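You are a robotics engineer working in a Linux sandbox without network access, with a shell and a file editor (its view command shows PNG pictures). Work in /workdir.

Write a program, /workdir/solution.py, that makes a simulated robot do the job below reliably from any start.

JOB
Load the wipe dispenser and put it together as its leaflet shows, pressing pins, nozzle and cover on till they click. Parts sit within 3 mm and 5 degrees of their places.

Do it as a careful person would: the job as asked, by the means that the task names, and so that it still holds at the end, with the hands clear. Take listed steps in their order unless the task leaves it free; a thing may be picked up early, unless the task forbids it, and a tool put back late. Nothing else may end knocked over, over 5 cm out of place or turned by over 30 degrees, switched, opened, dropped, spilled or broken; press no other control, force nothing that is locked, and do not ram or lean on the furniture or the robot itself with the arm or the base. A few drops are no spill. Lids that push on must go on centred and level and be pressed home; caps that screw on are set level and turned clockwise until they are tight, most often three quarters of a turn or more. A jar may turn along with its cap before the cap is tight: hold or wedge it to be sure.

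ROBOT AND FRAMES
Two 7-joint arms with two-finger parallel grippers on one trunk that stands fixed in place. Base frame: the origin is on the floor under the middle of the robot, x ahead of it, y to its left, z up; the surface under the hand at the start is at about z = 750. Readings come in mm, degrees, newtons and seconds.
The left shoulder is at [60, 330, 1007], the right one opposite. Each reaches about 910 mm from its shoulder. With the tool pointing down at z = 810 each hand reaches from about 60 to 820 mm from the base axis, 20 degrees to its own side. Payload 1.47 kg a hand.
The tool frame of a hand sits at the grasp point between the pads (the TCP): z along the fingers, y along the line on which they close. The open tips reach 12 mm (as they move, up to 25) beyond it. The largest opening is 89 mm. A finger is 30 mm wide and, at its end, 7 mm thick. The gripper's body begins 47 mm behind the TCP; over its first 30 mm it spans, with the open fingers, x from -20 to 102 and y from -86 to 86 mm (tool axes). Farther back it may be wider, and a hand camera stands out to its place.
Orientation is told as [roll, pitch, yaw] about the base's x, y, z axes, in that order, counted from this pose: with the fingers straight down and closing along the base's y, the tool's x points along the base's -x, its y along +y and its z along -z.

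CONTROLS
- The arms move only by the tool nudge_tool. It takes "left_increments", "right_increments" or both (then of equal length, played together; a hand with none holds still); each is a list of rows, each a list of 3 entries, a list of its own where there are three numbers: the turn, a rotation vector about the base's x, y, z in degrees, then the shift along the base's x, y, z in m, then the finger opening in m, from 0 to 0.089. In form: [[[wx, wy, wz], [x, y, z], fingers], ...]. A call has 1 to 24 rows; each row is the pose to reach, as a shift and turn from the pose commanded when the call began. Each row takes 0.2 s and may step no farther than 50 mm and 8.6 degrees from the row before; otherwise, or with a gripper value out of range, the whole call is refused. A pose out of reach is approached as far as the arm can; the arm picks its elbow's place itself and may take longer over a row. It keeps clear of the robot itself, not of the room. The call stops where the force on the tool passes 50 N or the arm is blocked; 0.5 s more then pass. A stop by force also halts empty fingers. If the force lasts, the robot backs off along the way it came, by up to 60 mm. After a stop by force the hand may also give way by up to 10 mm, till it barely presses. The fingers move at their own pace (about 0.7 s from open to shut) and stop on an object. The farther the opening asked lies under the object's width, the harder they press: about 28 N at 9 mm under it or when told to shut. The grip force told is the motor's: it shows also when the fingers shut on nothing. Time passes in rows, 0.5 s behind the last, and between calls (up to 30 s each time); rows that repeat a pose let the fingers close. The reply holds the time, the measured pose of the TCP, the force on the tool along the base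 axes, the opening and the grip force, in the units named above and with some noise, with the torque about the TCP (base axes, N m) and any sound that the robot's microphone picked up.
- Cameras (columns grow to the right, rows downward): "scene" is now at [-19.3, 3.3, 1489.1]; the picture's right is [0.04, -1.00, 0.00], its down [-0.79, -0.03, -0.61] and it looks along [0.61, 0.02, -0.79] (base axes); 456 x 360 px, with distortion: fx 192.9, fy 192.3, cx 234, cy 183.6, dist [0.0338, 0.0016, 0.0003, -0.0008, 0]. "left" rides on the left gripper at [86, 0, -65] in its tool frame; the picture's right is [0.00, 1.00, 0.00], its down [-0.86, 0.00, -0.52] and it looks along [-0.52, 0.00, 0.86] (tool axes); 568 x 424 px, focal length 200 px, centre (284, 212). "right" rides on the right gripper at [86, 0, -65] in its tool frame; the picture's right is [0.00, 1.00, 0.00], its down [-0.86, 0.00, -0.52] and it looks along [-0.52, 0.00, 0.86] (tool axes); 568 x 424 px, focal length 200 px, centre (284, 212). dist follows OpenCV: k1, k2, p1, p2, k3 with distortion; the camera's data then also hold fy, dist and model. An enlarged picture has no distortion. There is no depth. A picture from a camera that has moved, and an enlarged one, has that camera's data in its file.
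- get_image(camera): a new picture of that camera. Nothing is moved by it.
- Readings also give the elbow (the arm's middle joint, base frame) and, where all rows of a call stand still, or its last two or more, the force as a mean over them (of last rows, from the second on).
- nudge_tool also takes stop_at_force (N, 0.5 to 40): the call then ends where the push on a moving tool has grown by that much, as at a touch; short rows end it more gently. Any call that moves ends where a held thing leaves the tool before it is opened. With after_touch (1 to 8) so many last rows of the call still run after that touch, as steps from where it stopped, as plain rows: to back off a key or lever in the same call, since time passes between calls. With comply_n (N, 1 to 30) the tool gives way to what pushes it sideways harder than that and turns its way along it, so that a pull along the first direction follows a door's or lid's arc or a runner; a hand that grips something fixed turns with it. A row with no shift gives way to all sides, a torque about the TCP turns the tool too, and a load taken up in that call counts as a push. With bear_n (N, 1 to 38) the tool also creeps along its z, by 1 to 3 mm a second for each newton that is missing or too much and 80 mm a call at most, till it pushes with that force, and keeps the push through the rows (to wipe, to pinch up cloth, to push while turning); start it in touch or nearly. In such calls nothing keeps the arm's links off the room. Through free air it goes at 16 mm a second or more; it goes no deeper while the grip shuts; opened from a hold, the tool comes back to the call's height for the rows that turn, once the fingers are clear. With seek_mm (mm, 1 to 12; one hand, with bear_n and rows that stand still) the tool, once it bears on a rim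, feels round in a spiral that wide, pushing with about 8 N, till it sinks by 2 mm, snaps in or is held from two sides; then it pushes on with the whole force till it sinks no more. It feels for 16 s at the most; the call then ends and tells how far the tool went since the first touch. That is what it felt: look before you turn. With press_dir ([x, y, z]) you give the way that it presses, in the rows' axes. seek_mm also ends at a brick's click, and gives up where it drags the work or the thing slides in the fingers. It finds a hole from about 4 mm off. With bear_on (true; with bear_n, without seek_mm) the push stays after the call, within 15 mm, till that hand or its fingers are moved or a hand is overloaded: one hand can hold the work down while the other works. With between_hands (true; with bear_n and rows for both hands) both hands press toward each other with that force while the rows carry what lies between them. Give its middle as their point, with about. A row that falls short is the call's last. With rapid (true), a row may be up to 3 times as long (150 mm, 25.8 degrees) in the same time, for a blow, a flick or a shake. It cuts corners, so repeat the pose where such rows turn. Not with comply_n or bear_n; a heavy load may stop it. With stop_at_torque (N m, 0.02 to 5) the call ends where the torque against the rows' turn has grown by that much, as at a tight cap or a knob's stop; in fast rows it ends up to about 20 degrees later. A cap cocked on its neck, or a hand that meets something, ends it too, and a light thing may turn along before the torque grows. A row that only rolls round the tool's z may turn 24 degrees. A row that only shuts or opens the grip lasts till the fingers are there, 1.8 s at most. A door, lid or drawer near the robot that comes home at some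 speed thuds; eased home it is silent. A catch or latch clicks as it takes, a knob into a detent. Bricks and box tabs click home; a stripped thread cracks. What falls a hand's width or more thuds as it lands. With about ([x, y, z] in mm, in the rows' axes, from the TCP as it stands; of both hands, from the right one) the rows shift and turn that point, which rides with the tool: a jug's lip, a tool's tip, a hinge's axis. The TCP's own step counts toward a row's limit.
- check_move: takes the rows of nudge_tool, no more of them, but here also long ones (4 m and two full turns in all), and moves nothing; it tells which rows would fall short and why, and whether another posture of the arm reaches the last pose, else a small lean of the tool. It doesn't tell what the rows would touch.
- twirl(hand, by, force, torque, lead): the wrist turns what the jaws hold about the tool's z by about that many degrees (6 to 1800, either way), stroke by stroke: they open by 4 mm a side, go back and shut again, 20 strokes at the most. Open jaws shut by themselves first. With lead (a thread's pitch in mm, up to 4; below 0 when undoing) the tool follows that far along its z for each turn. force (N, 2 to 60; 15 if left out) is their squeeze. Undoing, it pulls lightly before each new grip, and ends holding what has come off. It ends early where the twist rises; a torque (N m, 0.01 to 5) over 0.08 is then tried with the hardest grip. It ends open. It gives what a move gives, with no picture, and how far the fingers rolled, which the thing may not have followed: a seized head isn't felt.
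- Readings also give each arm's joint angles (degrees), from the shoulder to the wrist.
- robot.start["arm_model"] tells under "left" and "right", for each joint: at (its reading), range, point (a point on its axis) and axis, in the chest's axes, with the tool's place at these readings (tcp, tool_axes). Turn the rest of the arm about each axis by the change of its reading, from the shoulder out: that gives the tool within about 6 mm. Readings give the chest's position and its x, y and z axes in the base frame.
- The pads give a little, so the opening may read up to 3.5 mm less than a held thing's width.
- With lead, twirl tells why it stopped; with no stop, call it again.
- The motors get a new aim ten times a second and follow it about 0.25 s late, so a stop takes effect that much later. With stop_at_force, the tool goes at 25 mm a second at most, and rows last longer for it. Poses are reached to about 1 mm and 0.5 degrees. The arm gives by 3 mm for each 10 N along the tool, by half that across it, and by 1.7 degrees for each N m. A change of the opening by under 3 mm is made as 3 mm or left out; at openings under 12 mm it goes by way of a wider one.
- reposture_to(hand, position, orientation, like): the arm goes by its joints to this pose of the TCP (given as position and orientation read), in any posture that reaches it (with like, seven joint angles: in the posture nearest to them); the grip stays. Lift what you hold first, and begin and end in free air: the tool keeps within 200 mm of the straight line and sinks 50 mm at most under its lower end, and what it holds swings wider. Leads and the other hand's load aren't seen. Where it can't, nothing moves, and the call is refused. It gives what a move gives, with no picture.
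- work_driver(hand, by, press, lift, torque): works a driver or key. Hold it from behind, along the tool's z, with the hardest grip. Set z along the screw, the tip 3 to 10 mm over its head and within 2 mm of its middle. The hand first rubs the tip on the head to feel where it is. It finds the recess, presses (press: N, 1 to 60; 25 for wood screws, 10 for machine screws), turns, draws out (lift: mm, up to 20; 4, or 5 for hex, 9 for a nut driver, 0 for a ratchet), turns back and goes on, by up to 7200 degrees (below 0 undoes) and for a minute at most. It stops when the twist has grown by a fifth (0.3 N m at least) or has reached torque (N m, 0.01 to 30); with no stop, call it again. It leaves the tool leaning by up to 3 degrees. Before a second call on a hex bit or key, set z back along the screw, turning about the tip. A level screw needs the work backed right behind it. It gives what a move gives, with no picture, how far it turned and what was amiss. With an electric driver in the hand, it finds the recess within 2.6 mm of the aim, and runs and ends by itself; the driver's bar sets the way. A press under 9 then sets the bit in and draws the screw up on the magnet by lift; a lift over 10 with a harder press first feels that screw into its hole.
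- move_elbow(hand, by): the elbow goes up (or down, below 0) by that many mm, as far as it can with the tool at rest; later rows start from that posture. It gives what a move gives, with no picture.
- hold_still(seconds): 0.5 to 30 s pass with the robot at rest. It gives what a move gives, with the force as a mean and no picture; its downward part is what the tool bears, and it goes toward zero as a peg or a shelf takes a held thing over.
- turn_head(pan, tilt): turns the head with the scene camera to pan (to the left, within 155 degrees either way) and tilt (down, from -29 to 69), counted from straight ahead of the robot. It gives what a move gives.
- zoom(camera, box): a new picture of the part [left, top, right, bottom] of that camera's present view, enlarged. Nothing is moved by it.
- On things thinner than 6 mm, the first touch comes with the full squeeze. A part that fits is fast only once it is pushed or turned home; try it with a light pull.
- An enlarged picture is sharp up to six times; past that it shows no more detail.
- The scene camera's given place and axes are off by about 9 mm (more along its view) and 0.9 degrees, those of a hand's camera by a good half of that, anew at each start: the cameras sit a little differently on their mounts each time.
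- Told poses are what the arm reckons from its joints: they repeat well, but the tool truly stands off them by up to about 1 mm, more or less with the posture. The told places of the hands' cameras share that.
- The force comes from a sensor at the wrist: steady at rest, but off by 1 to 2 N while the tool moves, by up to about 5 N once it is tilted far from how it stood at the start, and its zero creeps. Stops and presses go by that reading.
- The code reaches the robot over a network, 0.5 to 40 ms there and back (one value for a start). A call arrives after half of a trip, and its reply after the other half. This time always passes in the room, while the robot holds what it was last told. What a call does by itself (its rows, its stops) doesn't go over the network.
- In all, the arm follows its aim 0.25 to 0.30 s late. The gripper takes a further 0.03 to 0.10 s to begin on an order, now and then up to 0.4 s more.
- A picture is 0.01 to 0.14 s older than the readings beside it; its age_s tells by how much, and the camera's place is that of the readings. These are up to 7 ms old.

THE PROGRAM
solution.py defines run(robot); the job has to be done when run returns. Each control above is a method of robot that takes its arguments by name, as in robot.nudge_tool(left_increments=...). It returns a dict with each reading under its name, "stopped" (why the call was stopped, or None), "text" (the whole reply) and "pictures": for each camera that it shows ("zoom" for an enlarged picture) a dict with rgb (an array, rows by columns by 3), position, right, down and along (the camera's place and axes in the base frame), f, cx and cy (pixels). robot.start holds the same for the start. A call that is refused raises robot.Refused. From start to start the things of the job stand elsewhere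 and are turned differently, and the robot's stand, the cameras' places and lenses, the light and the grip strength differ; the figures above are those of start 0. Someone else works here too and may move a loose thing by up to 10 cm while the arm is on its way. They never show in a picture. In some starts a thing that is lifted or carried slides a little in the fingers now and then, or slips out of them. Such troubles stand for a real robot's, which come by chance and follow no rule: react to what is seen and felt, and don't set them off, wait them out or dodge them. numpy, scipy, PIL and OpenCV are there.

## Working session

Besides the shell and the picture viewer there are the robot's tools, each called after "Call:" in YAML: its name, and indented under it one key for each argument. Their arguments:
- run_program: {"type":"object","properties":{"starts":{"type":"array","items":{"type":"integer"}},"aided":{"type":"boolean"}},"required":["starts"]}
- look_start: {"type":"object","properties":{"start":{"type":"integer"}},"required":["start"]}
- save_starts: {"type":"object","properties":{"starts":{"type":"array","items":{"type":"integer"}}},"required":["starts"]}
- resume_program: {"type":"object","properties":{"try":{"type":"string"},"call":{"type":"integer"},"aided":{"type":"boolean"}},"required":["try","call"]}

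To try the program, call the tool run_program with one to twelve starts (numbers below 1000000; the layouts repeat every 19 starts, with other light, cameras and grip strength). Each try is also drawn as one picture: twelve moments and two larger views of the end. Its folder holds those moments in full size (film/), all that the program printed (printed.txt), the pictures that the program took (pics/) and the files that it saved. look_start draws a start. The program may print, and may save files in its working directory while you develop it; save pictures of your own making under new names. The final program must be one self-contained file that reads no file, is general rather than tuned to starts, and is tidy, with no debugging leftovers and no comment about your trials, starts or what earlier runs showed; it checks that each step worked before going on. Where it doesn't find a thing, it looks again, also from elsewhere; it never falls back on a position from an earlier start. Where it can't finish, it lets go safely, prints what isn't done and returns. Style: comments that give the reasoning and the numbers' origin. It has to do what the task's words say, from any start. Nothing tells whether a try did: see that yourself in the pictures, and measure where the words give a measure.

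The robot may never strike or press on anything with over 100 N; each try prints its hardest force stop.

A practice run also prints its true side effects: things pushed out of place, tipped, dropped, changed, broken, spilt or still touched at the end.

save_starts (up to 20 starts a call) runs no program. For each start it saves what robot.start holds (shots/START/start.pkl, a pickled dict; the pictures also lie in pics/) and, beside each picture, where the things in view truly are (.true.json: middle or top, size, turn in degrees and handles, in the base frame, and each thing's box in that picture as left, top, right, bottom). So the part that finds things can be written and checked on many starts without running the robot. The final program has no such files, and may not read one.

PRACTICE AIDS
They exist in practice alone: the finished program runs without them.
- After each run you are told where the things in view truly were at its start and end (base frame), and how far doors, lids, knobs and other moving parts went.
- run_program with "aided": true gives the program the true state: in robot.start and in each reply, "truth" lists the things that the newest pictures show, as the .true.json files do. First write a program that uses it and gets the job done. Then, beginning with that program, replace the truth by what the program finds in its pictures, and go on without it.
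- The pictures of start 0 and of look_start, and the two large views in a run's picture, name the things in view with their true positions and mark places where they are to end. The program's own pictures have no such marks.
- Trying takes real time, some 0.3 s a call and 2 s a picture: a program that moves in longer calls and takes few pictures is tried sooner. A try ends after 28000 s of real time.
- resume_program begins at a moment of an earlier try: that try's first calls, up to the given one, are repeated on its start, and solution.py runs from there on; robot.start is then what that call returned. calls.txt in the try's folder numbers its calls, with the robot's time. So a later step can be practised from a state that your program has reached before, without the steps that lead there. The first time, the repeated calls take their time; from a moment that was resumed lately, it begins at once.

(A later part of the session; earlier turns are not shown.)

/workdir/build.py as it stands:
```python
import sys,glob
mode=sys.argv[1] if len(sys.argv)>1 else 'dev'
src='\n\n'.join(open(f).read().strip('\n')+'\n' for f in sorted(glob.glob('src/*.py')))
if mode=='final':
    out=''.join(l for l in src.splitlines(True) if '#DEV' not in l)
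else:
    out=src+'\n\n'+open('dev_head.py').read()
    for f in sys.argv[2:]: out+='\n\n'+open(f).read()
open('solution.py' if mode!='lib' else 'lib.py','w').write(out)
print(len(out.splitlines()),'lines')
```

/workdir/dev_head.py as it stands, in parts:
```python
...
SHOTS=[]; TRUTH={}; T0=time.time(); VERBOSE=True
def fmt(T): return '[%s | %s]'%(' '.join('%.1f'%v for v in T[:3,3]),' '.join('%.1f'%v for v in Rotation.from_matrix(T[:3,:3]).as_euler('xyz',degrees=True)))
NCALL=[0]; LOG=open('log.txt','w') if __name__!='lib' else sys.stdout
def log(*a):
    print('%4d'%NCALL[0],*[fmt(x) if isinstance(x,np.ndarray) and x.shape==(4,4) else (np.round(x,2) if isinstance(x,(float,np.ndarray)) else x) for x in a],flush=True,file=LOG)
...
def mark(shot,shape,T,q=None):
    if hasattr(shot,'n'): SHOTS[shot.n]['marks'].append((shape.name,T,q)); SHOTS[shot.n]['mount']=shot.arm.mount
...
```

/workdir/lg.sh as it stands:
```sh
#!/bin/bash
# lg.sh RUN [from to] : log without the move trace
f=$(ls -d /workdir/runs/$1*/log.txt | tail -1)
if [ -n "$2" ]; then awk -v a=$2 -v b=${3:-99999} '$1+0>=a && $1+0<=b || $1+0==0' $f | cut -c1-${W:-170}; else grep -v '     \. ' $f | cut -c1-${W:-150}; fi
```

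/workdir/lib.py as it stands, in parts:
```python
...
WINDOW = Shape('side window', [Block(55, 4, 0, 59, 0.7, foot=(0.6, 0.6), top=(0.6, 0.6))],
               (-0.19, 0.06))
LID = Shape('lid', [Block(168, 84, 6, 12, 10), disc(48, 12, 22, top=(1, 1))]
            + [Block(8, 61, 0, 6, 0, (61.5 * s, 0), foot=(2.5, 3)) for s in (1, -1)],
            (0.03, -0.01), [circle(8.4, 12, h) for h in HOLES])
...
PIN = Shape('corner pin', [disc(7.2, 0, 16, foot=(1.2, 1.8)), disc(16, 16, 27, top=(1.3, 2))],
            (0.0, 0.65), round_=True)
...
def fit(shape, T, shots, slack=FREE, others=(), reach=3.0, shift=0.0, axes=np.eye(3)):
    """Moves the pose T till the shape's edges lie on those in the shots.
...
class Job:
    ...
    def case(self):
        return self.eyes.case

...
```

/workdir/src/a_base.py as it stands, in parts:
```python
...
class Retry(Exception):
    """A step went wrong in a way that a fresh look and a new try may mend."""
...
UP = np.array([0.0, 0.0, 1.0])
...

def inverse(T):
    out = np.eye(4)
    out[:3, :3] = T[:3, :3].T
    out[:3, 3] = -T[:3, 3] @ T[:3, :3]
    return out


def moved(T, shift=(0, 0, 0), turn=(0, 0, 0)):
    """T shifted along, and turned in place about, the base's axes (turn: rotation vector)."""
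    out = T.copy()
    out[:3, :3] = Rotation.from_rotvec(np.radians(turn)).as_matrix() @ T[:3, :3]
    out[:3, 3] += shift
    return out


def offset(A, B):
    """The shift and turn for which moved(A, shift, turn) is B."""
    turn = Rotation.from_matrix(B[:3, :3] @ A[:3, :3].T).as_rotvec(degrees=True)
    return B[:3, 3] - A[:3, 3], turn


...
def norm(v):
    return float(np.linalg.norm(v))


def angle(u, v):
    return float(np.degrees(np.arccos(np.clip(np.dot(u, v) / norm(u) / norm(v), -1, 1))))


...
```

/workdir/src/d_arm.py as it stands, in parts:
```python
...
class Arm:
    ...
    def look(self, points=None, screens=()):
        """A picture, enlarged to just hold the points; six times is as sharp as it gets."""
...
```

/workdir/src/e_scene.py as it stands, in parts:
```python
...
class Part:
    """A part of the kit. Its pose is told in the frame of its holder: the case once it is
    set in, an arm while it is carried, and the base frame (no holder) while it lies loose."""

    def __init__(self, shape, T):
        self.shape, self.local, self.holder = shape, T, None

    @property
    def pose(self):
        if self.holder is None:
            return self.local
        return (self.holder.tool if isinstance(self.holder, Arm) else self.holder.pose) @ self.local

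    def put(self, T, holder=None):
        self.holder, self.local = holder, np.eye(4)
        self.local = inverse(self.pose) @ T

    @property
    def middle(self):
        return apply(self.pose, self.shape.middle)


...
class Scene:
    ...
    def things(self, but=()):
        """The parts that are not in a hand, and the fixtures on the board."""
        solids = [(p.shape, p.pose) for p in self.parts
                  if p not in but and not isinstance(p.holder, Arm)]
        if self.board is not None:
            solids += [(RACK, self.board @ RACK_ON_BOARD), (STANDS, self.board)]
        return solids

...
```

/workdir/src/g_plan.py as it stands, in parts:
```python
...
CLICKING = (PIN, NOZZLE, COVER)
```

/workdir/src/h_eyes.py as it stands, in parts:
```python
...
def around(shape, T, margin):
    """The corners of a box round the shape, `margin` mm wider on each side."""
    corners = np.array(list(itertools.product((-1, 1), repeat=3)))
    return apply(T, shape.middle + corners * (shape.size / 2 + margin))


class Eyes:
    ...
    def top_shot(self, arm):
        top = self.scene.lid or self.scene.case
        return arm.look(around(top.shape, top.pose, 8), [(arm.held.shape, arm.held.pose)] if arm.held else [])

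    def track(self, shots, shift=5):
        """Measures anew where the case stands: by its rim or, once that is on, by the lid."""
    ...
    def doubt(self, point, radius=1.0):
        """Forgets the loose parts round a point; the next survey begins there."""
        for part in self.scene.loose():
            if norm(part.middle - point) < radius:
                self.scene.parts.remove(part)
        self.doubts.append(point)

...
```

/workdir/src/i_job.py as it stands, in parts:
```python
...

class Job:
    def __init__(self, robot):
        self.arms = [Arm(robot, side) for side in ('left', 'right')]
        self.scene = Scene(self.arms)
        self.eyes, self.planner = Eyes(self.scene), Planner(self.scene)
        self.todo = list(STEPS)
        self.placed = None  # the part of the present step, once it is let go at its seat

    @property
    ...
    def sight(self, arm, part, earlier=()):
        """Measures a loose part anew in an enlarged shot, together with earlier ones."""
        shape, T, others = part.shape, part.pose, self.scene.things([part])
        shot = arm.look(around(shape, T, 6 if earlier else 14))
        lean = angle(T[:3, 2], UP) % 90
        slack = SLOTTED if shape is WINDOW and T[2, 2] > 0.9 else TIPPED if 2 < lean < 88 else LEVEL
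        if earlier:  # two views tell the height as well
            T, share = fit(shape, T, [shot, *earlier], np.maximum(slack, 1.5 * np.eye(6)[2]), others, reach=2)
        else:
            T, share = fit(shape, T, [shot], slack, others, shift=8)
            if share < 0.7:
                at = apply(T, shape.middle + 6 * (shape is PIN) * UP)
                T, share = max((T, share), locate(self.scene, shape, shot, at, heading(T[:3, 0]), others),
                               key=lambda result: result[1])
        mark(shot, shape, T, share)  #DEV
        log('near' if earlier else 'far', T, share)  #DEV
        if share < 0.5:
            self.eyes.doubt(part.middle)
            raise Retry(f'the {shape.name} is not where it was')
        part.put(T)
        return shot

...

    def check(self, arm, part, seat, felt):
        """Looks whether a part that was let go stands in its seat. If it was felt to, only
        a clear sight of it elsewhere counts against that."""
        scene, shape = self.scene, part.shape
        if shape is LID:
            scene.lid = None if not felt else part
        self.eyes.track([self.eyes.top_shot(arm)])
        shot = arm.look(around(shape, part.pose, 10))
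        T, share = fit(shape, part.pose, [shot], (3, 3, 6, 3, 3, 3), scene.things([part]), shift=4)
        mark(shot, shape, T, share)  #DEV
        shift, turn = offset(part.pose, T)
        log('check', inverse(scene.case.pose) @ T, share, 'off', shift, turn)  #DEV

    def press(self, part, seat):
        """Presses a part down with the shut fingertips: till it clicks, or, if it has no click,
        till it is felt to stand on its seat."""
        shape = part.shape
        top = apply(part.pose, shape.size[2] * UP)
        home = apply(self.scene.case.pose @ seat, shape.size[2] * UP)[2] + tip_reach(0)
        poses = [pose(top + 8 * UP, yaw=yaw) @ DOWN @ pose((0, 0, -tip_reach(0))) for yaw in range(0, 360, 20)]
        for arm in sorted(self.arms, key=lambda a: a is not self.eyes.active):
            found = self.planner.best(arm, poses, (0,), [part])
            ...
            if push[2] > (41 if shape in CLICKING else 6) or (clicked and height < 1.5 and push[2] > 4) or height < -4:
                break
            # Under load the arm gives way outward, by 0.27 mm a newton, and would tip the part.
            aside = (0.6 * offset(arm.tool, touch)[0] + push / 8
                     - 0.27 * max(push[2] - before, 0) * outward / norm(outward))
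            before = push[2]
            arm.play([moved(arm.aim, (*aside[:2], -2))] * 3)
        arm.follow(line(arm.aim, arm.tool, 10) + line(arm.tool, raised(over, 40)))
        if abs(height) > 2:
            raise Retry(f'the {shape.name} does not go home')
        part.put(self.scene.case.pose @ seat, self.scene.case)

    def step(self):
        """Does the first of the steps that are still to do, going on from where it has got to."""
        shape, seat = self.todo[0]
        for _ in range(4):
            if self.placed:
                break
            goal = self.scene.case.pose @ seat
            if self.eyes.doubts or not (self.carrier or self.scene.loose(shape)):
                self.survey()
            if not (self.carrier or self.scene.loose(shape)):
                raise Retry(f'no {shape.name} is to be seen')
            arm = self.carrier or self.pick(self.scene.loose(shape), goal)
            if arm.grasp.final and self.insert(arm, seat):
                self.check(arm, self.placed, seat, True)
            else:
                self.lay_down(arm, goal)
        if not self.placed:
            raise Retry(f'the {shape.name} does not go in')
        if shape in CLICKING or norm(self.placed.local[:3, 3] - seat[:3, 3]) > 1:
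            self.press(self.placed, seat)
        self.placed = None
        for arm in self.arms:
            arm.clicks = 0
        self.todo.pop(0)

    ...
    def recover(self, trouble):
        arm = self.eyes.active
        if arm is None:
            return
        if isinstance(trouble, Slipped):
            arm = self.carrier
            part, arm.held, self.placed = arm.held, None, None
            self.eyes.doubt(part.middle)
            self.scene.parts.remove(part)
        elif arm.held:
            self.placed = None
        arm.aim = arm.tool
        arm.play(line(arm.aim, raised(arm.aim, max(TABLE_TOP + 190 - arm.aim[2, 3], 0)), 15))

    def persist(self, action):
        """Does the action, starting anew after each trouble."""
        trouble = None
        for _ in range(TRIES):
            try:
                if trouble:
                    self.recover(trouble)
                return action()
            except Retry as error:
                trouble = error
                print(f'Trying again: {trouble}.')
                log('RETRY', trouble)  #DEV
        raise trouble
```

Call:
resume_program:
  try: "019_start7"
  call: 342

```text
start 7: the program ran to its end; ended at 620 s after 112 calls; force stops 1, the hardest at 51 N; side effects: none; picture: runs/020_start7/film.png
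truly, at the start (base frame, mm): moisture pad middle [560.0, 225.0, 775.0], turned -90.0 degrees; wipe refill middle [478.0, 178.0, 770.0], turned 102.0 degrees; wipe refill middle [340.0, 296.0, 770.0], turned 66.0 degrees; weight plate middle [353.0, 41.0, 769.0], turned -132.0 degrees; side window middle [455.0, 376.0, 792.0], turned 0.0 degrees; side window middle [455.0, 336.0, 792.0], turned 0.0 degrees; dispenser lid middle [550.0, -215.0, 773.0], turned -90.0 degrees; corner pin middle [463.0, -372.0, 770.0], turned 60.0 degrees; corner pin middle [335.0, -268.0, 770.0], turned -142.0 degrees; corner pin middle [375.0, -89.0, 770.0], turned 131.0 degrees; corner pin middle [315.0, -227.0, 770.0], turned 102.0 degrees; nozzle middle [390.0, -168.0, 770.0], turned 45.0 degrees; nozzle cover middle [404.0, -372.0, 775.0], turned -7.0 degrees; dispenser case middle [500.0, 10.0, 798.0], turned -90.0 degrees; dispenser parts board middle [455.0, 10.0, 764.0], turned -90.0 degrees; dispenser leaflet middle [721.0, 50.0, 883.0], turned -90.0 degrees
truly, at the end (base frame, mm): moisture pad middle [501.0, 10.0, 779.0], turned -90.0 degrees; wipe refill middle [500.0, 10.0, 808.0], turned 90.0 degrees; weight plate middle [501.0, 10.0, 823.0], turned -90.0 degrees; side window middle [464.0, 11.0, 804.0], turned 90.0 degrees; side window middle [537.0, 11.0, 804.0], turned 90.0 degrees; dispenser lid middle [500.0, 10.0, 839.0], turned -90.0 degrees; corner pin middle [491.0, -225.0, 775.0], turned 74.0 degrees; corner pin middle [549.0, 165.0, 770.0], turned 161.0 degrees; corner pin middle [425.0, -151.0, 770.0], turned 30.0 degrees; corner pin middle [485.0, -33.0, 853.0], turned -58.0 degrees; nozzle middle [373.0, -242.0, 770.0], turned 0.0 degrees; nozzle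 cover middle [404.0, -372.0, 775.0], turned -6.0 degrees; dispenser case middle [501.0, 10.0, 798.0], turned -90.0 degrees; dispenser leaflet middle [721.0, 50.0, 883.0], turned -90.0 degrees; dispenser parts board middle [455.0, 10.0, 764.0], turned -90.0 degrees; wet wipe middle [728.0, -236.0, 759.0], its own corners [[740.0, -217.0, 756.0], [775.0, -195.0, 753.0], [680.0, -283.0, 772.0], [688.0, -295.0, 750.0]], 27% lying open
truly, parts that move: navy bottle lid turns from 0 (shut) to 150 (open) degrees: -0 at the start, -0 to -0 on the way, -0 at the end
solution.py:1494: UserWarning: Gimbal lock detected. Setting third angle to zero since it is not possible to uniquely determine all angles.
  log('staged', part.pose)  #DEV
Trying again: the corner pin slipped out of the fingers.
Trying again: the corner pin does not go home.
Trying again: the corner pin does not go home.
Trying again: the corner pin does not go home.
Trying again: the corner pin does not go home.
Trying again: the corner pin does not go home.
FAILED at 9 Retry('the corner pin does not go home')
```

```bash
cd /workdir && cat runs/020*/printed.txt; ./lg.sh 020 | cut -c1-130
```

```text
solution.py:1494: UserWarning: Gimbal lock detected. Setting third angle to zero since it is not possible to uniquely determine all angles.
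  log('staged', part.pose)  #DEV
Trying again: the corner pin slipped out of the fingers.
Trying again: the corner pin does not go home.
Trying again: the corner pin does not go home.
Trying again: the corner pin does not go home.
Trying again: the corner pin does not go home.
Trying again: the corner pin does not go home.
FAILED at 9 Retry('the corner pin does not go home')
 343 STATE 9
 343 pick corner pin right [463.9 -371.1 787.5 | 0.0 0.0 150.6] 27 43 None
 346 far [471.8 -361.5 769.5 | 0.1 90.0 -118.8] 0.99
 348 near [471.7 -361.5 769.4 | 0.3 90.0 -118.4] 0.93
 351 gripped 26.9 27.8 [-0.42  0.19 -0.6 ]
 353 in hand [0.1 0.7 0.4 | 0.2 -0.0 -0.3] shift [-0.27 -0.59 -0.37] 0.83
 357 staged [541.3 -215.5 769.7 | 90.0 90.0 0.0]
 357 pick corner pin right [541.2 -250.7 789.5 | 0.0 53.0 -90.0] 16 32 10
 361 far [541.8 -214.1 769.6 | -176.3 90.0 94.0] 1.0
 363 near [541.9 -214.0 769.4 | -177.5 90.0 92.4] 0.83
 366 gripped 16.1 28.2 [-0.02 -0.25 -0.41]
 369 RETRY the corner pin slipped out of the fingers
 373 spot corner pin [491.4 -225.4 788.7 | 180.0 -0.0 180.0] 0.9
 373 found corner pin [491.4 -225.4 788.7 | 180.0 -0.0 180.0]
 373 pick corner pin left [352.7 -254.6 789.5 | 0.0 53.0 38.2] 16 32 10
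 378 far [325.5 -277.9 769.6 | -179.6 90.0 -142.4] 1.0
 380 near [325.5 -277.9 769.7 | -177.4 89.9 -140.0] 0.78
 382 touch at pick [-9.77 -7.12 -9.26]
 384 gripped 15.6 27.9 [ 0.03  0.68 -1.26]
 389 in hand [-2.2 -0.2 -0.1 | -0.2 1.9 0.2] shift [-0.23 -0.45  0.76] 1.0
 390 track [499.4 8.9 758.8 | 0.1 -0.1 -89.9] 0.67 1
 392 in hand [-0.8 -0.1 0.2 | -0.2 1.3 0.1] shift [ 0.07 -0.03 -0.15] 1.0
 393 track [497.9 7.2 755.6 | -0.0 0.0 -90.0] 0.25 2
 394 aligned (0, 0) [ 0.29  0.1  -0.14]
 395 lowered corner pin True [-1.000e-02  3.300e-01  1.641e+01] [ 0.3 -1.6  0.6]
 396 lowered corner pin True [ 0.09  0.43 16.41] [ 0.5 -1.4  0.9]
 399 in hand [-0.3 -0.0 0.2 | 0.0 0.3 -0.0] shift [-0.1  -0.18  0.  ] 1.0
 400 track [498.0 14.1 756.7 | 0.0 -0.0 -90.2] 0.33 1
 405 track [500.2 10.3 762.0 | 0.0 0.0 -89.5] 1.0 1
 406 track [500.1 10.4 761.6 | 0.0 0.0 -89.5] 1.0 1
 411 in hand [-0.0 -0.1 0.3 | 0.2 0.1 -0.2] shift [-0.25 -0.09 -0.26] 1.0
 412 track [500.5 9.8 762.3 | 0.0 -0.1 -90.1] 0.99 1
 414 in hand [-0.1 0.1 0.1 | 0.1 -0.0 -0.1] shift [-0.05 -0.2  -0.01] 1.0
 415 track [500.4 9.5 762.1 | 0.0 -0.1 -90.1] 0.97 2
 416 aligned (0, 1) [-0.06  0.02  0.3 ]
 417 lowered corner pin False [ 1.75  0.2  10.2 ] [ 0.3 -1.6  0. ]
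 420 track [500.4 9.6 762.0 | 0.0 -0.1 -90.1] 1.0 1
 421 check [-85.4 35.9 71.7 | 0.1 0.1 -20.0] 0.07 off [ 4.36 -0.33 -3.62] [ 0.06 -0.1   0.  ]
 425 press -2.15 [ 0.28 -0.01 -0.15] [0. 0.] False
 426 press -4.35 [-0.07  0.13  0.04] [-0.3 -0.1] False
 427 RETRY the corner pin does not go home
 431 press -2.55 [-0.11  0.19  0.24] [0. 0.] False
 432 press -3.65 [0.11 0.02 0.44] [-0.1  0.1] False
 433 press -5.75 [ 0.01 -0.26  0.04] [-0.2  0.1] False
 434 RETRY the corner pin does not go home
 438 press -2.15 [0.   0.05 0.3 ] [0. 0.] False
 439 press -3.85 [-0.17  0.27  0.22] [0. 0.] False
 440 press -5.95 [ 0.19  0.17 -0.19] [0.3 0.1] False
 441 RETRY the corner pin does not go home
 445 press -2.35 [ 0.34  0.22 -0.29] [0. 0.] False
 446 press -4.35 [-0.12 -0.37 -0.03] [ 0.  -0.2] False
 447 RETRY the corner pin does not go home
 451 press -1.95 [ 0.25 -0.03  0.08] [0. 0.] False
 452 press -3.75 [-0.18 -0.02  0.27] [0.  0.1] False
 453 press -5.85 [ 0.2  -0.29  0.27] [0.1 0.2] False
 454 RETRY the corner pin does not go home
Traceback (most recent call last):
  File "solution.py", line 1722, in run
    save(job,13-len(job.todo)); hook(job,13-len(job.todo)); job.persist(job.step)
                                                            ~~~~~~~~~~~^^^^^^^^^^
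  File "solution.py", line 1664, in persist
    raise trouble
  File "solution.py", line 1659, in persist
    return action()
  File "solution.py", line 1617, in step
    self.press(self.placed, seat)
    ~~~~~~~~~~^^^^^^^^^^^^^^^^^^^
  File "solution.py", line 1595, in press
    raise Retry(f'the {shape.name} does not go home')
<run_path>.Retry: the corner pin does not go home
 454 real 550.45
```

```bash
cd /workdir && W=230 ./lg.sh 020 364 421 | grep -v "^ *[0-9]* [a-z]" | sed 's/stopped in row/stop row/; s/(right hand)//; s/(left hand)//; s/{.stop_at_force.: /f/' | cut -c1-215; python3 build.py lib >/dev/null; OMP_NUM_THREADS=1 python3 vw.py 020 c370:425 5 0.6
```

```text
 364      . r 3  [541.8 -265.6 801.6 | 0.2 53.0 -90.1] F [ 0.37 -1.    0.03] w 31.5 0.1 q [-17, 29, 5, 117, 56, 64, -142] 
 365      . r 7 f4.0} [541.9 -249.1 789.6 | 0.1 53.0 -90.1] F [ 0.2 -1.1  0.2] w 31.5 0.1 q [-16, 30, 6, 117, 58, 62, -143] 
 366      . r 4  [541.9 -249.0 789.6 | 0.1 53.0 -90.1] F [ 0.29 -1.16  0.13] w 16.1 28.2 q [-16, 30, 6, 117, 58, 62, -143] 
 367      . r 6  [542.1 -249.1 829.4 | 0.1 53.0 -90.1] F [ 0.37 -0.94  0.16] w 16.1 27.8 q [-16, 25, 6, 118, 57, 65, -139] 
 368      . r 5  [482.7 -259.3 919.7 | 0.1 53.0 -90.1] F [-0.03 -1.11  0.43] w 16.1 28.2 q [-19, 5, 4, 129, 54, 74, -134] 
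 369      . r 0 reposture [492.6 -228.1 923.1 | 0.0 45.8 -98.5] F [ 0.4 -0.2  0.6] w 0.0 22.3 q [-14, -1, 8, 134, 56, 60, -123] stopped : the held thing left the tool; the commanded pose is now the measured one hear
 369 RETRY the corner pin slipped out of the fingers
 370      . r 2  [493.0 -231.0 939.6 | 0.0 45.8 -98.8] F [ 0.4 -1.   0.1] w 0.0 22.9 q [-14, -3, 8, 134, 55, 62, -120] 
 371      . r 0 reposture [559.4 -238.9 961.1 | 0.1 11.7 -24.9] F [ 0.2 -0.8  0.2] w 0.0 22.4 q [6, 15, 2, 97, 6, 77, -149] 
 372      . r 3  [559.4 -239.2 960.0 | 0.0 12.1 -25.0] F [ 0.18 -0.97 -0.1 ] w 0.0 22.3 q [6, 16, 2, 97, 6, 78, -149] 
 374      . r 0 reposture [349.4 -350.4 1039.7 | -0.1 -0.0 -59.7] F [ 0.  -0.5 -0.1] w 0.0 22.9 q [-1, -37, -2, 138, -1, 80, -123] 
 375      . r 3  [349.9 -350.4 1040.1 | 0.0 -0.0 -60.0] F [ 0.23 -0.84 -0.06] w 0.0 22.2 q [-1, -37, -2, 138, -1, 80, -123] 
 376      . l 0 reposture [415.2 -205.5 860.0 | 0.5 52.8 38.5] F [ 0.3 -1.3 -0.4] w 55.9 0.1 q [42, 50, -3, 72, 54, 81, -123] 
 377      . l 3  [415.2 -205.5 849.6 | 0.3 53.0 38.3] F [ 0.39 -1.55 -0.4 ] w 32.0 0.0 q [41, 51, -2, 72, 54, 80, -124] 
 379      . l 4  [371.0 -242.6 806.0 | 0.2 53.0 37.4] F [ 0.1  -2.   -0.49] w 32.0 0.0 q [46, 54, 0, 74, 56, 73, -125] 
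 381      . l 3  [365.4 -247.3 802.7 | 0.4 53.1 37.5] F [-1.29 -0.62  2.39] w 32.4 0.5 q [46, 54, 1, 74, 56, 72, -124] 
 382      . l 7 f4.0} [363.3 -249.4 798.7 | 0.2 53.0 37.4] F [ 0.  -1.5 -0.7] w 32.0 0.1 q [46, 55, 1, 74, 56, 72, -125] stop row 4 : the force on the tool changed by as much as was asked; the com
 383      . l 6 f4.0} [353.3 -256.7 789.1 | 0.2 53.0 37.3] F [ 0.3 -1.4  0. ] w 32.0 0.3 q [47, 55, 1, 74, 56, 70, -125] 
 384      . l 4  [353.5 -257.2 790.7 | -0.1 53.1 37.2] F [ 0.23 -2.08  2.47] w 15.6 27.9 q [47, 55, 2, 74, 56, 70, -125] 
 385      . l 6  [353.6 -256.4 829.3 | 0.2 53.0 37.4] F [ 0.19 -1.69 -0.47] w 15.6 28.6 q [47, 51, 2, 75, 55, 72, -122] 
 386      . l 3  [353.6 -256.3 860.3 | 0.1 53.0 37.3] F [-0.1  -1.79  0.15] w 15.6 27.9 q [46, 48, 2, 76, 54, 74, -120] 
 387      . l 0 reposture [525.6 78.7 945.7 | 0.4 -37.1 -115.5] F [ 0.7 -1.8 -0.1] w 15.6 28.1 q [14, 17, -1, 104, 39, 72, 62] 
 388      . l 3  [525.7 78.4 945.8 | 0.4 -37.0 -115.6] F [ 0.7  -1.79 -0.15] w 15.6 28.3 q [15, 17, -1, 104, 39, 72, 62] 
 391      . l 4  [539.5 111.4 883.8 | -0.2 -39.0 -115.4] F [ 0.71 -1.71  0.12] w 15.6 28.1 q [11, 24, -2, 104, 41, 70, 54] 
 394      . l 3  [539.7 111.9 877.3 | -0.7 -40.3 -115.0] F [ 0.49 -1.91 -0.36] w 15.6 27.7 q [10, 25, -1, 104, 42, 71, 53] 
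 395      . l 6 f3} [540.0 112.3 873.2 | -0.7 -40.3 -115.0] F [ 0.3 -1.6  0.6] w 15.6 27.9 q [10, 26, -1, 104, 42, 70, 52] stop row 5 : the force on the tool changed by as much as was asked; the c
 396      . l 4 f5} [540.1 112.4 873.2 | -0.7 -40.3 -115.0] F [ 0.5 -1.4  0.9] w 15.6 27.9 q [10, 26, -1, 104, 42, 70, 52] stop row 4 : the force on the tool changed by as much as was asked; the c
 397      . l 3  [539.5 112.1 883.1 | -0.7 -40.3 -115.1] F [ 0.09 -2.06  0.03] w 15.6 28.2 q [10, 25, -1, 104, 41, 71, 53] 
 398      . l 4  [528.9 89.7 948.1 | -0.5 -40.2 -109.7] F [ 0.47 -2.23  0.37] w 15.6 27.6 q [12, 16, -1, 106, 43, 71, 63] 
 401      . l 0 reposture [350.1 350.2 1039.8 | 0.2 0.2 60.1] F [ 0.6 -0.5 -0.3] w 15.6 27.6 q [-2, -37, -2, 138, -1, 80, -123] 
 402      . l 3  [350.3 350.1 1039.8 | 0.2 0.1 60.1] F [ 0.82 -0.41 -0.16] w 15.6 27.5 q [-2, -37, -2, 138, -1, 80, -123] 
 403      . r 0 reposture [563.4 -20.5 1085.3 | -0.1 11.9 -24.9] F [ 0.1 -0.8 -0.1] w 0.0 22.1 q [26, 37, 3, 45, 8, 105, -125] 
 404      . r 3  [563.1 -20.6 1085.7 | 0.0 11.9 -25.0] F [ 0.01 -0.99 -0.04] w 0.0 23.5 q [26, 36, 3, 46, 8, 105, -125] 
 407      . r 0 reposture [349.6 -349.8 1039.9 | 0.0 -0.1 -60.1] F [ 0.3 -0.9  0. ] w 0.0 23.4 q [-2, -38, -1, 138, -1, 80, -123] 
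 408      . r 3  [350.0 -349.7 1040.1 | 0.0 -0.1 -60.0] F [ 0.2  -0.89 -0.15] w 0.0 22.7 q [-2, -38, -1, 138, -1, 80, -123] 
 409      . l 0 reposture [528.9 87.8 947.5 | -0.6 -40.5 -109.3] F [ 0.5 -1.6 -0.2] w 15.6 27.8 q [10, 16, 2, 106, 42, 71, 63] 
 410      . l 3  [528.6 87.6 947.5 | -0.5 -40.5 -109.4] F [ 0.34 -1.54  0.05] w 15.6 28.6 q [10, 16, 2, 106, 42, 71, 63] 
 413      . l 4  [540.5 120.0 888.2 | -0.3 -40.5 -109.6] F [ 0.48 -1.72 -0.34] w 15.6 27.8 q [7, 22, 1, 108, 43, 68, 56] 
 416      . l 3  [542.3 119.9 881.9 | -0.2 -40.6 -110.2] F [ 0.46 -1.78  0.07] w 15.6 27.8 q [7, 23, 1, 107, 43, 67, 55] 
 417      . l 5 f3} [542.5 120.1 872.4 | -0.3 -40.6 -110.1] F [ 0.3 -1.6  0. ] w 15.6 27.5 q [10, 24, -1, 107, 44, 67, 54] 
 418      . l 4  [542.4 120.1 872.6 | -0.3 -40.6 -110.2] F [ 0.31 -1.5   0.19] w 23.7 0.0 q [10, 24, -1, 107, 44, 67, 54] 
 419      . l 7  [541.8 120.1 942.6 | -0.3 -40.6 -110.1] F [ 0.26 -1.86  0.63] w 23.7 0.0 q [9, 18, -2, 104, 42, 74, 60] 
Traceback (most recent call last):
  File "solution.py", line 1722, in run
  File "solution.py", line 1664, in persist
  File "solution.py", line 1659, in persist
  File "solution.py", line 1617, in step
  File "solution.py", line 1595, in press
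<run_path>.Retry: the corner pin does not go home
```

View /workdir/pics/m1.png

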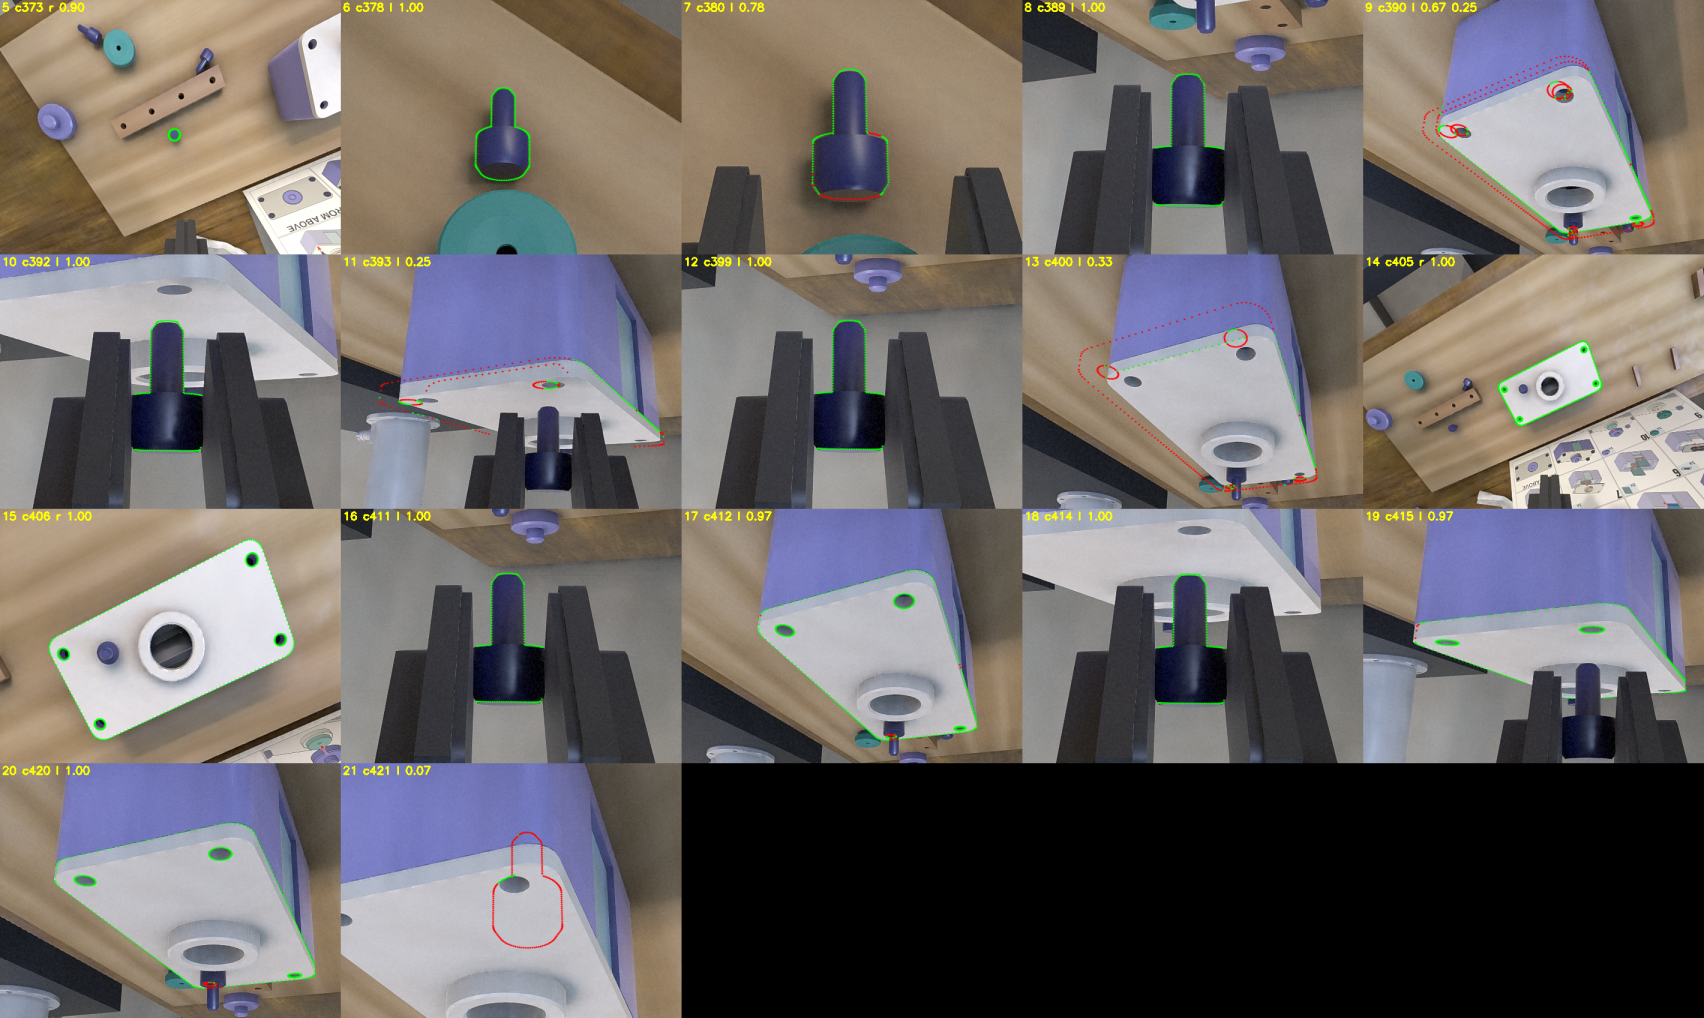

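```bash
cd /workdir && cat > ed.py <<'E'
def sub(f,a,b,n=1):
    f='/workdir/src/'+f if '/' not in f and f[1]=='_' and f[0] in 'abcdefghij' else f
    s=open(f).read(); assert s.count(a)>=1,(f,a[:80]); open(f,'w').write(s.replace(a,b) if n==0 else s.replace(a,b,n))
def between(f,a,b,new):
    f='/workdir/src/'+f
    s=open(f).read(); i=s.index(a); j=s.index(b,i) if b else len(s); open(f,'w').write(s[:i]+new+s[j:])
E
python3 - <<'E'
from ed import *
between('a_base.py','def inverse(T):','def moved','''def inverse(T):
    return np.linalg.inv(T)


''')
between('e_scene.py','    def put(self, T','    @property\n    def middle','''    def put(self, T, holder=None):
        self.holder, self.local = holder, np.eye(4)
        self.local = inverse(self.pose) @ T
        self.local[:3, :3] = Rotation.from_matrix(self.local[:3, :3]).as_matrix()  # no drift in scale

''')
between('i_job.py','    def check(self','    def press(','''    def lose(self, part):
        """Forgets where a part is; it will be looked for where it was last."""
        self.eyes.doubt(part.middle)
        if part in self.scene.parts:
            self.scene.parts.remove(part)
        self.placed = None

    def check(self, arm, seat):
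        """Looks whether the part that was let go stands in its seat. As it was felt to, only
        a clear sight of it elsewhere counts against that."""
        scene, part = self.scene, self.placed
        if part.shape is LID:
            self.eyes.track([self.eyes.top_shot(arm)])
        shot = arm.look(around(part.shape, part.pose, 10))
        T, share = fit(part.shape, part.pose, [shot], (3, 3, 3, 3, 3, 3), scene.things([part]), shift=4)
        mark(shot, part.shape, T, share)  #DEV
        log('check', inverse(scene.case.pose) @ T, share, 'off', *offset(part.pose, T))  #DEV
        if share > 0.75 and not seated(part.shape, T, scene.case.pose @ seat):
            part.put(T)
            self.placed = None
            raise Retry(f'the {part.shape.name} does not sit right')
        if share > 0.75 and part.shape in CLICKING:
            part.put(T, scene.case)

''')
sub('i_job.py','''class Job:''','''def seated(shape, T, seat):
    """Whether a part at T is in its seat, or needs only a push from above to get there."""
    shift = offset(seat, T)[0]
    lean, swing = angle(T[:3, 2], UP), angle(T[:3, 0], seat[:3, 0])
    if shape in CLICKING:
        return norm(shift[:2]) < 2.5 and lean < 10 and shift[2] < {PIN: 14.5}.get(shape, 7)
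    return (norm(shift[:2]) < 2.8 and lean < 3.5 and min(swing, 180 - swing) < 4
            and shift[2] < {WINDOW: 35}.get(shape, 3))


class Job:''')
sub('i_job.py',"self.check(arm, self.placed, seat, True)","self.check(arm, seat)")
sub('i_job.py',"""        self.placed = None
        for arm in self.arms:""","""        if shape is LID:
            self.scene.lid = self.placed
        self.placed = None
        for arm in self.arms:""")
sub('i_job.py',"""        if abs(height) > 2:
""","""        if height < -2:
            self.lose(part)
            raise Retry(f'the {shape.name} is not in its seat')
        if height > 2:
""")
sub('i_job.py',"""            part, arm.held, self.placed = arm.held, None, None
            self.eyes.doubt(part.middle)
            self.scene.parts.remove(part)
""","""            self.lose(arm.held)
            arm.held = None
""")
sub('i_job.py',"""        if part.shape is LID:
            self.eyes.track([self.eyes.top_shot(arm)])
""","""        if part.shape is LID:  # it hides the case's rim, and may have drawn the case along
            scene.lid = part
            self.eyes.track([self.eyes.top_shot(arm)])
            scene.lid = None
""")
sub('i_job.py',"""        self.eyes.doubt(part.middle)
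        if part in self.scene.parts:
            self.scene.parts.remove(part)
""","""        self.scene.parts.remove(part)
        self.eyes.doubt(part.middle)
""")
E
sed -i "s/^def fmt(T)/import warnings; warnings.simplefilter('ignore')\ndef fmt(T)/" dev_head.py
python3 - <<'E'
from ed import *
sub('/workdir/src/i_job.py',"                print(f'Trying again: {trouble}.')\n","")
E
python3 build.py dev x_run.py
```

```text
1751 lines
```

Call:
run_program:
  starts: [19,20,21,22,25,28]
  aided: true

```text
start 19: the program ran to its end; ended at 785 s after 534 calls; force stops 1, the hardest at 50 N; side effects: none; picture: runs/021_start19/film.png
truly, at the start (base frame, mm): moisture pad middle [660.0, 225.0, 775.0], turned -90.0 degrees; wipe refill middle [567.0, 189.0, 770.0], turned 68.0 degrees; wipe refill middle [461.0, 248.0, 770.0], turned 91.0 degrees; weight plate middle [447.0, 62.0, 769.0], turned -80.0 degrees; side window middle [555.0, 376.0, 792.0], turned 0.0 degrees; side window middle [555.0, 336.0, 792.0], turned 0.0 degrees; dispenser lid middle [665.0, -280.0, 773.0], turned 127.0 degrees; corner pin middle [585.0, -122.0, 770.0], turned 21.0 degrees; corner pin middle [492.0, -208.0, 770.0], turned -105.0 degrees; corner pin middle [460.0, -155.0, 770.0], turned 113.0 degrees; corner pin middle [485.0, -95.0, 770.0], turned 27.0 degrees; nozzle middle [398.0, -121.0, 770.0], turned 172.0 degrees; nozzle cover middle [488.0, -286.0, 775.0], turned -179.0 degrees; dispenser case middle [600.0, 10.0, 798.0], turned -90.0 degrees; dispenser parts board middle [555.0, 10.0, 764.0], turned -90.0 degrees
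truly, at the end (base frame, mm): moisture pad middle [601.0, 13.0, 779.0], turned 90.0 degrees; wipe refill middle [600.0, 11.0, 792.0], turned -90.0 degrees; wipe refill middle [600.0, 11.0, 808.0], turned -90.0 degrees; weight plate middle [601.0, 11.0, 823.0], turned 90.0 degrees; side window middle [564.0, 11.0, 804.0], turned -90.0 degrees; side window middle [637.0, 10.0, 804.0], turned -90.0 degrees; dispenser lid middle [601.0, 10.0, 839.0], turned -90.0 degrees; corner pin middle [585.0, -124.0, 770.0], turned -69.0 degrees; corner pin middle [629.0, 85.0, 850.0], turned 137.0 degrees; corner pin middle [630.0, -64.0, 837.0], turned -65.0 degrees; corner pin middle [572.0, -65.0, 838.0], turned -91.0 degrees; nozzle middle [398.0, -121.0, 770.0], turned 172.0 degrees; nozzle cover middle [488.0, -286.0, 775.0], turned -179.0 degrees; dispenser case middle [600.0, 11.0, 798.0], turned -90.0 degrees; dispenser parts board middle [555.0, 10.0, 764.0], turned -90.0 degrees; dispenser leaflet middle [821.0, 50.0, 883.0], turned -90.0 degrees
truly, parts that move: navy bottle lid turns from 0 (shut) to 150 (open) degrees: -0 at the start, -0 to -0 on the way, -0 at the end
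FAILED at 9 Retry('the corner pin cannot be reached')

start 20: the program ran to its end; ended at 221 s after 159 calls; force stops 0; side effects: wd window0 is still touched; picture: runs/021_start20/film.png
truly, at the start (base frame, mm): moisture pad middle [660.0, 175.0, 775.0], turned -90.0 degrees; wipe refill middle [433.0, 149.0, 770.0], turned -85.0 degrees; wipe refill middle [450.0, 293.0, 770.0], turned 0.0 degrees; weight plate middle [477.0, -46.0, 769.0], turned -122.0 degrees; side window middle [555.0, 326.0, 792.0], turned 0.0 degrees; side window middle [555.0, 286.0, 792.0], turned 0.0 degrees; dispenser lid middle [671.0, -336.0, 773.0], turned -123.0 degrees; corner pin middle [460.0, 62.0, 770.0], turned 73.0 degrees; corner pin middle [442.0, -269.0, 770.0], turned -80.0 degrees; corner pin middle [583.0, -172.0, 770.0], turned 43.0 degrees; corner pin middle [506.0, -424.0, 770.0], turned -115.0 degrees; nozzle middle [403.0, -188.0, 770.0], turned -16.0 degrees; nozzle cover middle [426.0, -391.0, 775.0], turned 32.0 degrees; dispenser case middle [600.0, -40.0, 798.0], turned -90.0 degrees; dispenser parts board middle [555.0, -40.0, 764.0], turned -90.0 degrees
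truly, at the end (base frame, mm): moisture pad middle [601.0, -40.0, 779.0], turned 90.0 degrees; wipe refill middle [601.0, -41.0, 808.0], turned 90.0 degrees; wipe refill middle [601.0, -40.0, 792.0], turned 90.0 degrees; weight plate middle [600.0, -40.0, 823.0], turned -90.0 degrees; side window middle [556.0, 325.0, 899.0], turned -1.0 degrees; side window middle [555.0, 285.0, 792.0], turned 0.0 degrees; dispenser lid middle [671.0, -336.0, 773.0], turned -123.0 degrees; corner pin middle [458.0, 63.0, 770.0], turned 163.0 degrees; corner pin middle [440.0, -270.0, 770.0], turned -170.0 degrees; corner pin middle [585.0, -173.0, 770.0], turned -47.0 degrees; corner pin middle [508.0, -425.0, 770.0], turned -25.0 degrees; nozzle middle [403.0, -188.0, 770.0], turned -16.0 degrees; nozzle cover middle [426.0, -391.0, 775.0], turned 32.0 degrees; dispenser case middle [600.0, -40.0, 798.0], turned -90.0 degrees; dispenser parts board middle [555.0, -40.0, 764.0], turned -90.0 degrees; dispenser leaflet middle [821.0, 0.0, 883.0], turned -90.0 degrees
FAILED at 4 Retry('the left arm cannot reach that far')

start 21: the program ran to its end; ended at 664 s after 488 calls; force stops 0; side effects: none; picture: runs/021_start21/film.png
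truly, at the start (base frame, mm): moisture pad middle [560.0, 225.0, 775.0], turned -90.0 degrees; wipe refill middle [451.0, 231.0, 770.0], turned -70.0 degrees; wipe refill middle [308.0, 251.0, 770.0], turned -98.0 degrees; weight plate middle [365.0, -206.0, 769.0], turned 8.0 degrees; side window middle [455.0, 376.0, 792.0], turned 0.0 degrees; side window middle [455.0, 336.0, 792.0], turned 0.0 degrees; dispenser lid middle [579.0, -267.0, 773.0], turned -117.0 degrees; corner pin middle [286.0, -129.0, 763.0], turned -95.0 degrees; corner pin middle [397.0, -327.0, 770.0], turned -10.0 degrees; corner pin middle [483.0, -377.0, 770.0], turned -4.0 degrees; corner pin middle [479.0, -229.0, 770.0], turned -71.0 degrees; nozzle middle [286.0, 138.0, 765.0], turned -81.0 degrees; nozzle cover middle [319.0, -340.0, 775.0], turned -61.0 degrees; dispenser case middle [500.0, 10.0, 798.0], turned -90.0 degrees; dispenser parts board middle [455.0, 10.0, 764.0], turned -90.0 degrees; dispenser leaflet middle [721.0, 50.0, 883.0], turned -90.0 degrees
truly, at the end (base frame, mm): moisture pad middle [502.0, 8.0, 779.0], turned -91.0 degrees; wipe refill middle [501.0, 9.0, 792.0], turned -91.0 degrees; wipe refill middle [501.0, 8.0, 808.0], turned 89.0 degrees; weight plate middle [501.0, 9.0, 823.0], turned 90.0 degrees; side window middle [517.0, 380.0, 789.0], turned 114.0 degrees; side window middle [452.0, 240.0, 789.0], turned 114.0 degrees; dispenser lid middle [579.0, -267.0, 773.0], turned -117.0 degrees; corner pin middle [286.0, -129.0, 763.0], turned -95.0 degrees; corner pin middle [397.0, -327.0, 770.0], turned -10.0 degrees; corner pin middle [483.0, -377.0, 770.0], turned -4.0 degrees; corner pin middle [479.0, -229.0, 770.0], turned -71.0 degrees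; nozzle middle [286.0, 138.0, 765.0], turned -80.0 degrees; nozzle cover middle [319.0, -340.0, 775.0], turned -61.0 degrees; dispenser case middle [501.0, 9.0, 798.0], turned -91.0 degrees; dispenser parts board middle [455.0, 10.0, 764.0], turned -90.0 degrees; dispenser leaflet middle [721.0, 50.0, 883.0], turned -90.0 degrees
truly, parts that move: navy bottle lid turns from 0 (shut) to 150 (open) degrees: -0 at the start, -0 to -0 on the way, -0 at the end
FAILED at 4 Retry('no side window is to be seen')

start 22: the program ran to its end; ended at 785 s after 551 calls; force stops 0; side effects: none; picture: runs/021_start22/film.png
truly, at the start (base frame, mm): moisture pad middle [560.0, 175.0, 775.0], turned -90.0 degrees; wipe refill middle [335.0, 313.0, 770.0], turned 40.0 degrees; wipe refill middle [345.0, 130.0, 770.0], turned -14.0 degrees; weight plate middle [344.0, -142.0, 769.0], turned 24.0 degrees; side window middle [455.0, 326.0, 792.0], turned 0.0 degrees; side window middle [455.0, 286.0, 792.0], turned 0.0 degrees; dispenser lid middle [525.0, -242.0, 773.0], turned -95.0 degrees; corner pin middle [345.0, -27.0, 770.0], turned 129.0 degrees; corner pin middle [295.0, -355.0, 770.0], turned 85.0 degrees; corner pin middle [387.0, -233.0, 770.0], turned 117.0 degrees; corner pin middle [468.0, -408.0, 770.0], turned 119.0 degrees; nozzle middle [321.0, -253.0, 770.0], turned 146.0 degrees; nozzle cover middle [408.0, -405.0, 775.0], turned -128.0 degrees; dispenser case middle [500.0, -40.0, 798.0], turned -90.0 degrees; dispenser parts board middle [455.0, -40.0, 764.0], turned -90.0 degrees; dispenser leaflet middle [721.0, 0.0, 883.0], turned -90.0 degrees
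truly, at the end (base frame, mm): moisture pad middle [501.0, -40.0, 779.0], turned 90.0 degrees; wipe refill middle [500.0, -41.0, 808.0], turned 90.0 degrees; wipe refill middle [499.0, -40.0, 792.0], turned -90.0 degrees; weight plate middle [500.0, -41.0, 823.0], turned 90.0 degrees; side window middle [536.0, -40.0, 804.0], turned 90.0 degrees; side window middle [464.0, -40.0, 804.0], turned 90.0 degrees; dispenser lid middle [500.0, -41.0, 839.0], turned -90.0 degrees; corner pin middle [471.0, 35.0, 839.0], turned -70.0 degrees; corner pin middle [471.0, -115.0, 837.0], turned 70.0 degrees; corner pin middle [529.0, -115.0, 838.0], turned -81.0 degrees; corner pin middle [529.0, 35.0, 838.0], turned -81.0 degrees; nozzle middle [500.0, -41.0, 851.0], turned 69.0 degrees; nozzle cover middle [500.0, -41.0, 863.0], turned 177.0 degrees; dispenser case middle [500.0, -40.0, 798.0], turned -90.0 degrees; dispenser parts board middle [455.0, -40.0, 764.0], turned -90.0 degrees
DONE

start 25: the program ran to its end; ended at 216 s after 158 calls; force stops 0; side effects: wd window0 is still touched; picture: runs/021_start25/film.png
truly, at the start (base frame, mm): moisture pad middle [660.0, 175.0, 775.0], turned -90.0 degrees; wipe refill middle [560.0, 175.0, 770.0], turned -90.0 degrees; wipe refill middle [451.0, 75.0, 770.0], turned -158.0 degrees; weight plate middle [437.0, -77.0, 769.0], turned -153.0 degrees; side window middle [555.0, 326.0, 792.0], turned 0.0 degrees; side window middle [555.0, 286.0, 792.0], turned 0.0 degrees; dispenser lid middle [649.0, -365.0, 773.0], turned 178.0 degrees; corner pin middle [600.0, 88.0, 770.0], turned -54.0 degrees; corner pin middle [504.0, -196.0, 770.0], turned 148.0 degrees; corner pin middle [437.0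, -239.0, 770.0], turned -33.0 degrees; corner pin middle [523.0, -372.0, 770.0], turned 94.0 degrees; nozzle middle [405.0, -186.0, 770.0], turned -147.0 degrees; nozzle cover middle [451.0, -357.0, 775.0], turned 82.0 degrees; dispenser case middle [600.0, -40.0, 798.0], turned -90.0 degrees; dispenser parts board middle [555.0, -40.0, 764.0], turned -90.0 degrees
truly, at the end (base frame, mm): moisture pad middle [600.0, -40.0, 779.0], turned -90.0 degrees; wipe refill middle [601.0, -41.0, 792.0], turned -90.0 degrees; wipe refill middle [601.0, -41.0, 808.0], turned -90.0 degrees; weight plate middle [601.0, -40.0, 823.0], turned -90.0 degrees; side window middle [555.0, 325.0, 898.0], turned -1.0 degrees; side window middle [555.0, 285.0, 792.0], turned 0.0 degrees; dispenser lid middle [649.0, -365.0, 773.0], turned 178.0 degrees; corner pin middle [598.0, 86.0, 770.0], turned -144.0 degrees; corner pin middle [503.0, -198.0, 770.0], turned -122.0 degrees; corner pin middle [436.0, -241.0, 770.0], turned -122.0 degrees; corner pin middle [521.0, -372.0, 770.0], turned -176.0 degrees; nozzle middle [405.0, -186.0, 770.0], turned -147.0 degrees; nozzle cover middle [451.0, -357.0, 775.0], turned 82.0 degrees; dispenser case middle [600.0, -40.0, 798.0], turned -90.0 degrees; dispenser parts board middle [555.0, -40.0, 764.0], turned -90.0 degrees; dispenser leaflet middle [821.0, 0.0, 883.0], turned -90.0 degrees
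FAILED at 4 Retry('the left arm cannot reach that far')

start 28: the program ran to its end; ended at 137 s after 101 calls; force stops 0; side effects: none; picture: runs/021_start28/film.png
truly, at the start (base frame, mm): moisture pad middle [510.0, 225.0, 775.0], turned -90.0 degrees; wipe refill middle [410.0, 225.0, 770.0], turned -90.0 degrees; wipe refill middle [287.0, 232.0, 770.0], turned 59.0 degrees; weight plate middle [336.0, 11.0, 769.0], turned -113.0 degrees; side window middle [405.0, 376.0, 792.0], turned 0.0 degrees; side window middle [405.0, 336.0, 792.0], turned 0.0 degrees; dispenser lid middle [500.0, -215.0, 773.0], turned -90.0 degrees; corner pin middle [296.0, -316.0, 770.0], turned -157.0 degrees; corner pin middle [364.0, -107.0, 770.0], turned -61.0 degrees; corner pin middle [430.0, -157.0, 770.0], turned -87.0 degrees; corner pin middle [384.0, -369.0, 770.0], turned -145.0 degrees; nozzle middle [232.0, -261.0, 764.0], turned 139.0 degrees; nozzle cover middle [236.0, -133.0, 772.0], turned 101.0 degrees; dispenser case middle [450.0, 10.0, 798.0], turned -90.0 degrees; dispenser parts board middle [405.0, 10.0, 764.0], turned -90.0 degrees; dispenser leaflet middle [671.0, 50.0, 883.0], turned -90.0 degrees
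truly, at the end (base frame, mm): moisture pad middle [450.0, 10.0, 779.0], turned -90.0 degrees; wipe refill middle [451.0, 9.0, 792.0], turned -90.0 degrees; wipe refill middle [287.0, 232.0, 770.0], turned 59.0 degrees; weight plate middle [336.0, 11.0, 769.0], turned -113.0 degrees; side window middle [405.0, 376.0, 792.0], turned 0.0 degrees; side window middle [405.0, 336.0, 792.0], turned 0.0 degrees; dispenser lid middle [500.0, -215.0, 773.0], turned -90.0 degrees; corner pin middle [296.0, -316.0, 770.0], turned -157.0 degrees; corner pin middle [364.0, -107.0, 770.0], turned -61.0 degrees; corner pin middle [430.0, -157.0, 770.0], turned -87.0 degrees; corner pin middle [384.0, -369.0, 770.0], turned -145.0 degrees; nozzle middle [232.0, -261.0, 764.0], turned 139.0 degrees; nozzle cover middle [236.0, -133.0, 772.0], turned 101.0 degrees; dispenser case middle [450.0, 10.0, 798.0], turned -90.0 degrees; dispenser parts board middle [405.0, 10.0, 764.0], turned -90.0 degrees; dispenser leaflet middle [671.0, 50.0, 883.0], turned -90.0 degrees
truly, parts that move: navy bottle lid turns from 0 (shut) to 150 (open) degrees: -0 at the start, -0 to -0 on the way, -0 at the end; navy bottle lid turns from 0 (shut) to 150 (open) degrees: -0 at the start, -0 to -0 on the way, -0 at the end
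FAILED at 2 Retry('the wipe refill cannot be grasped where it is')
```

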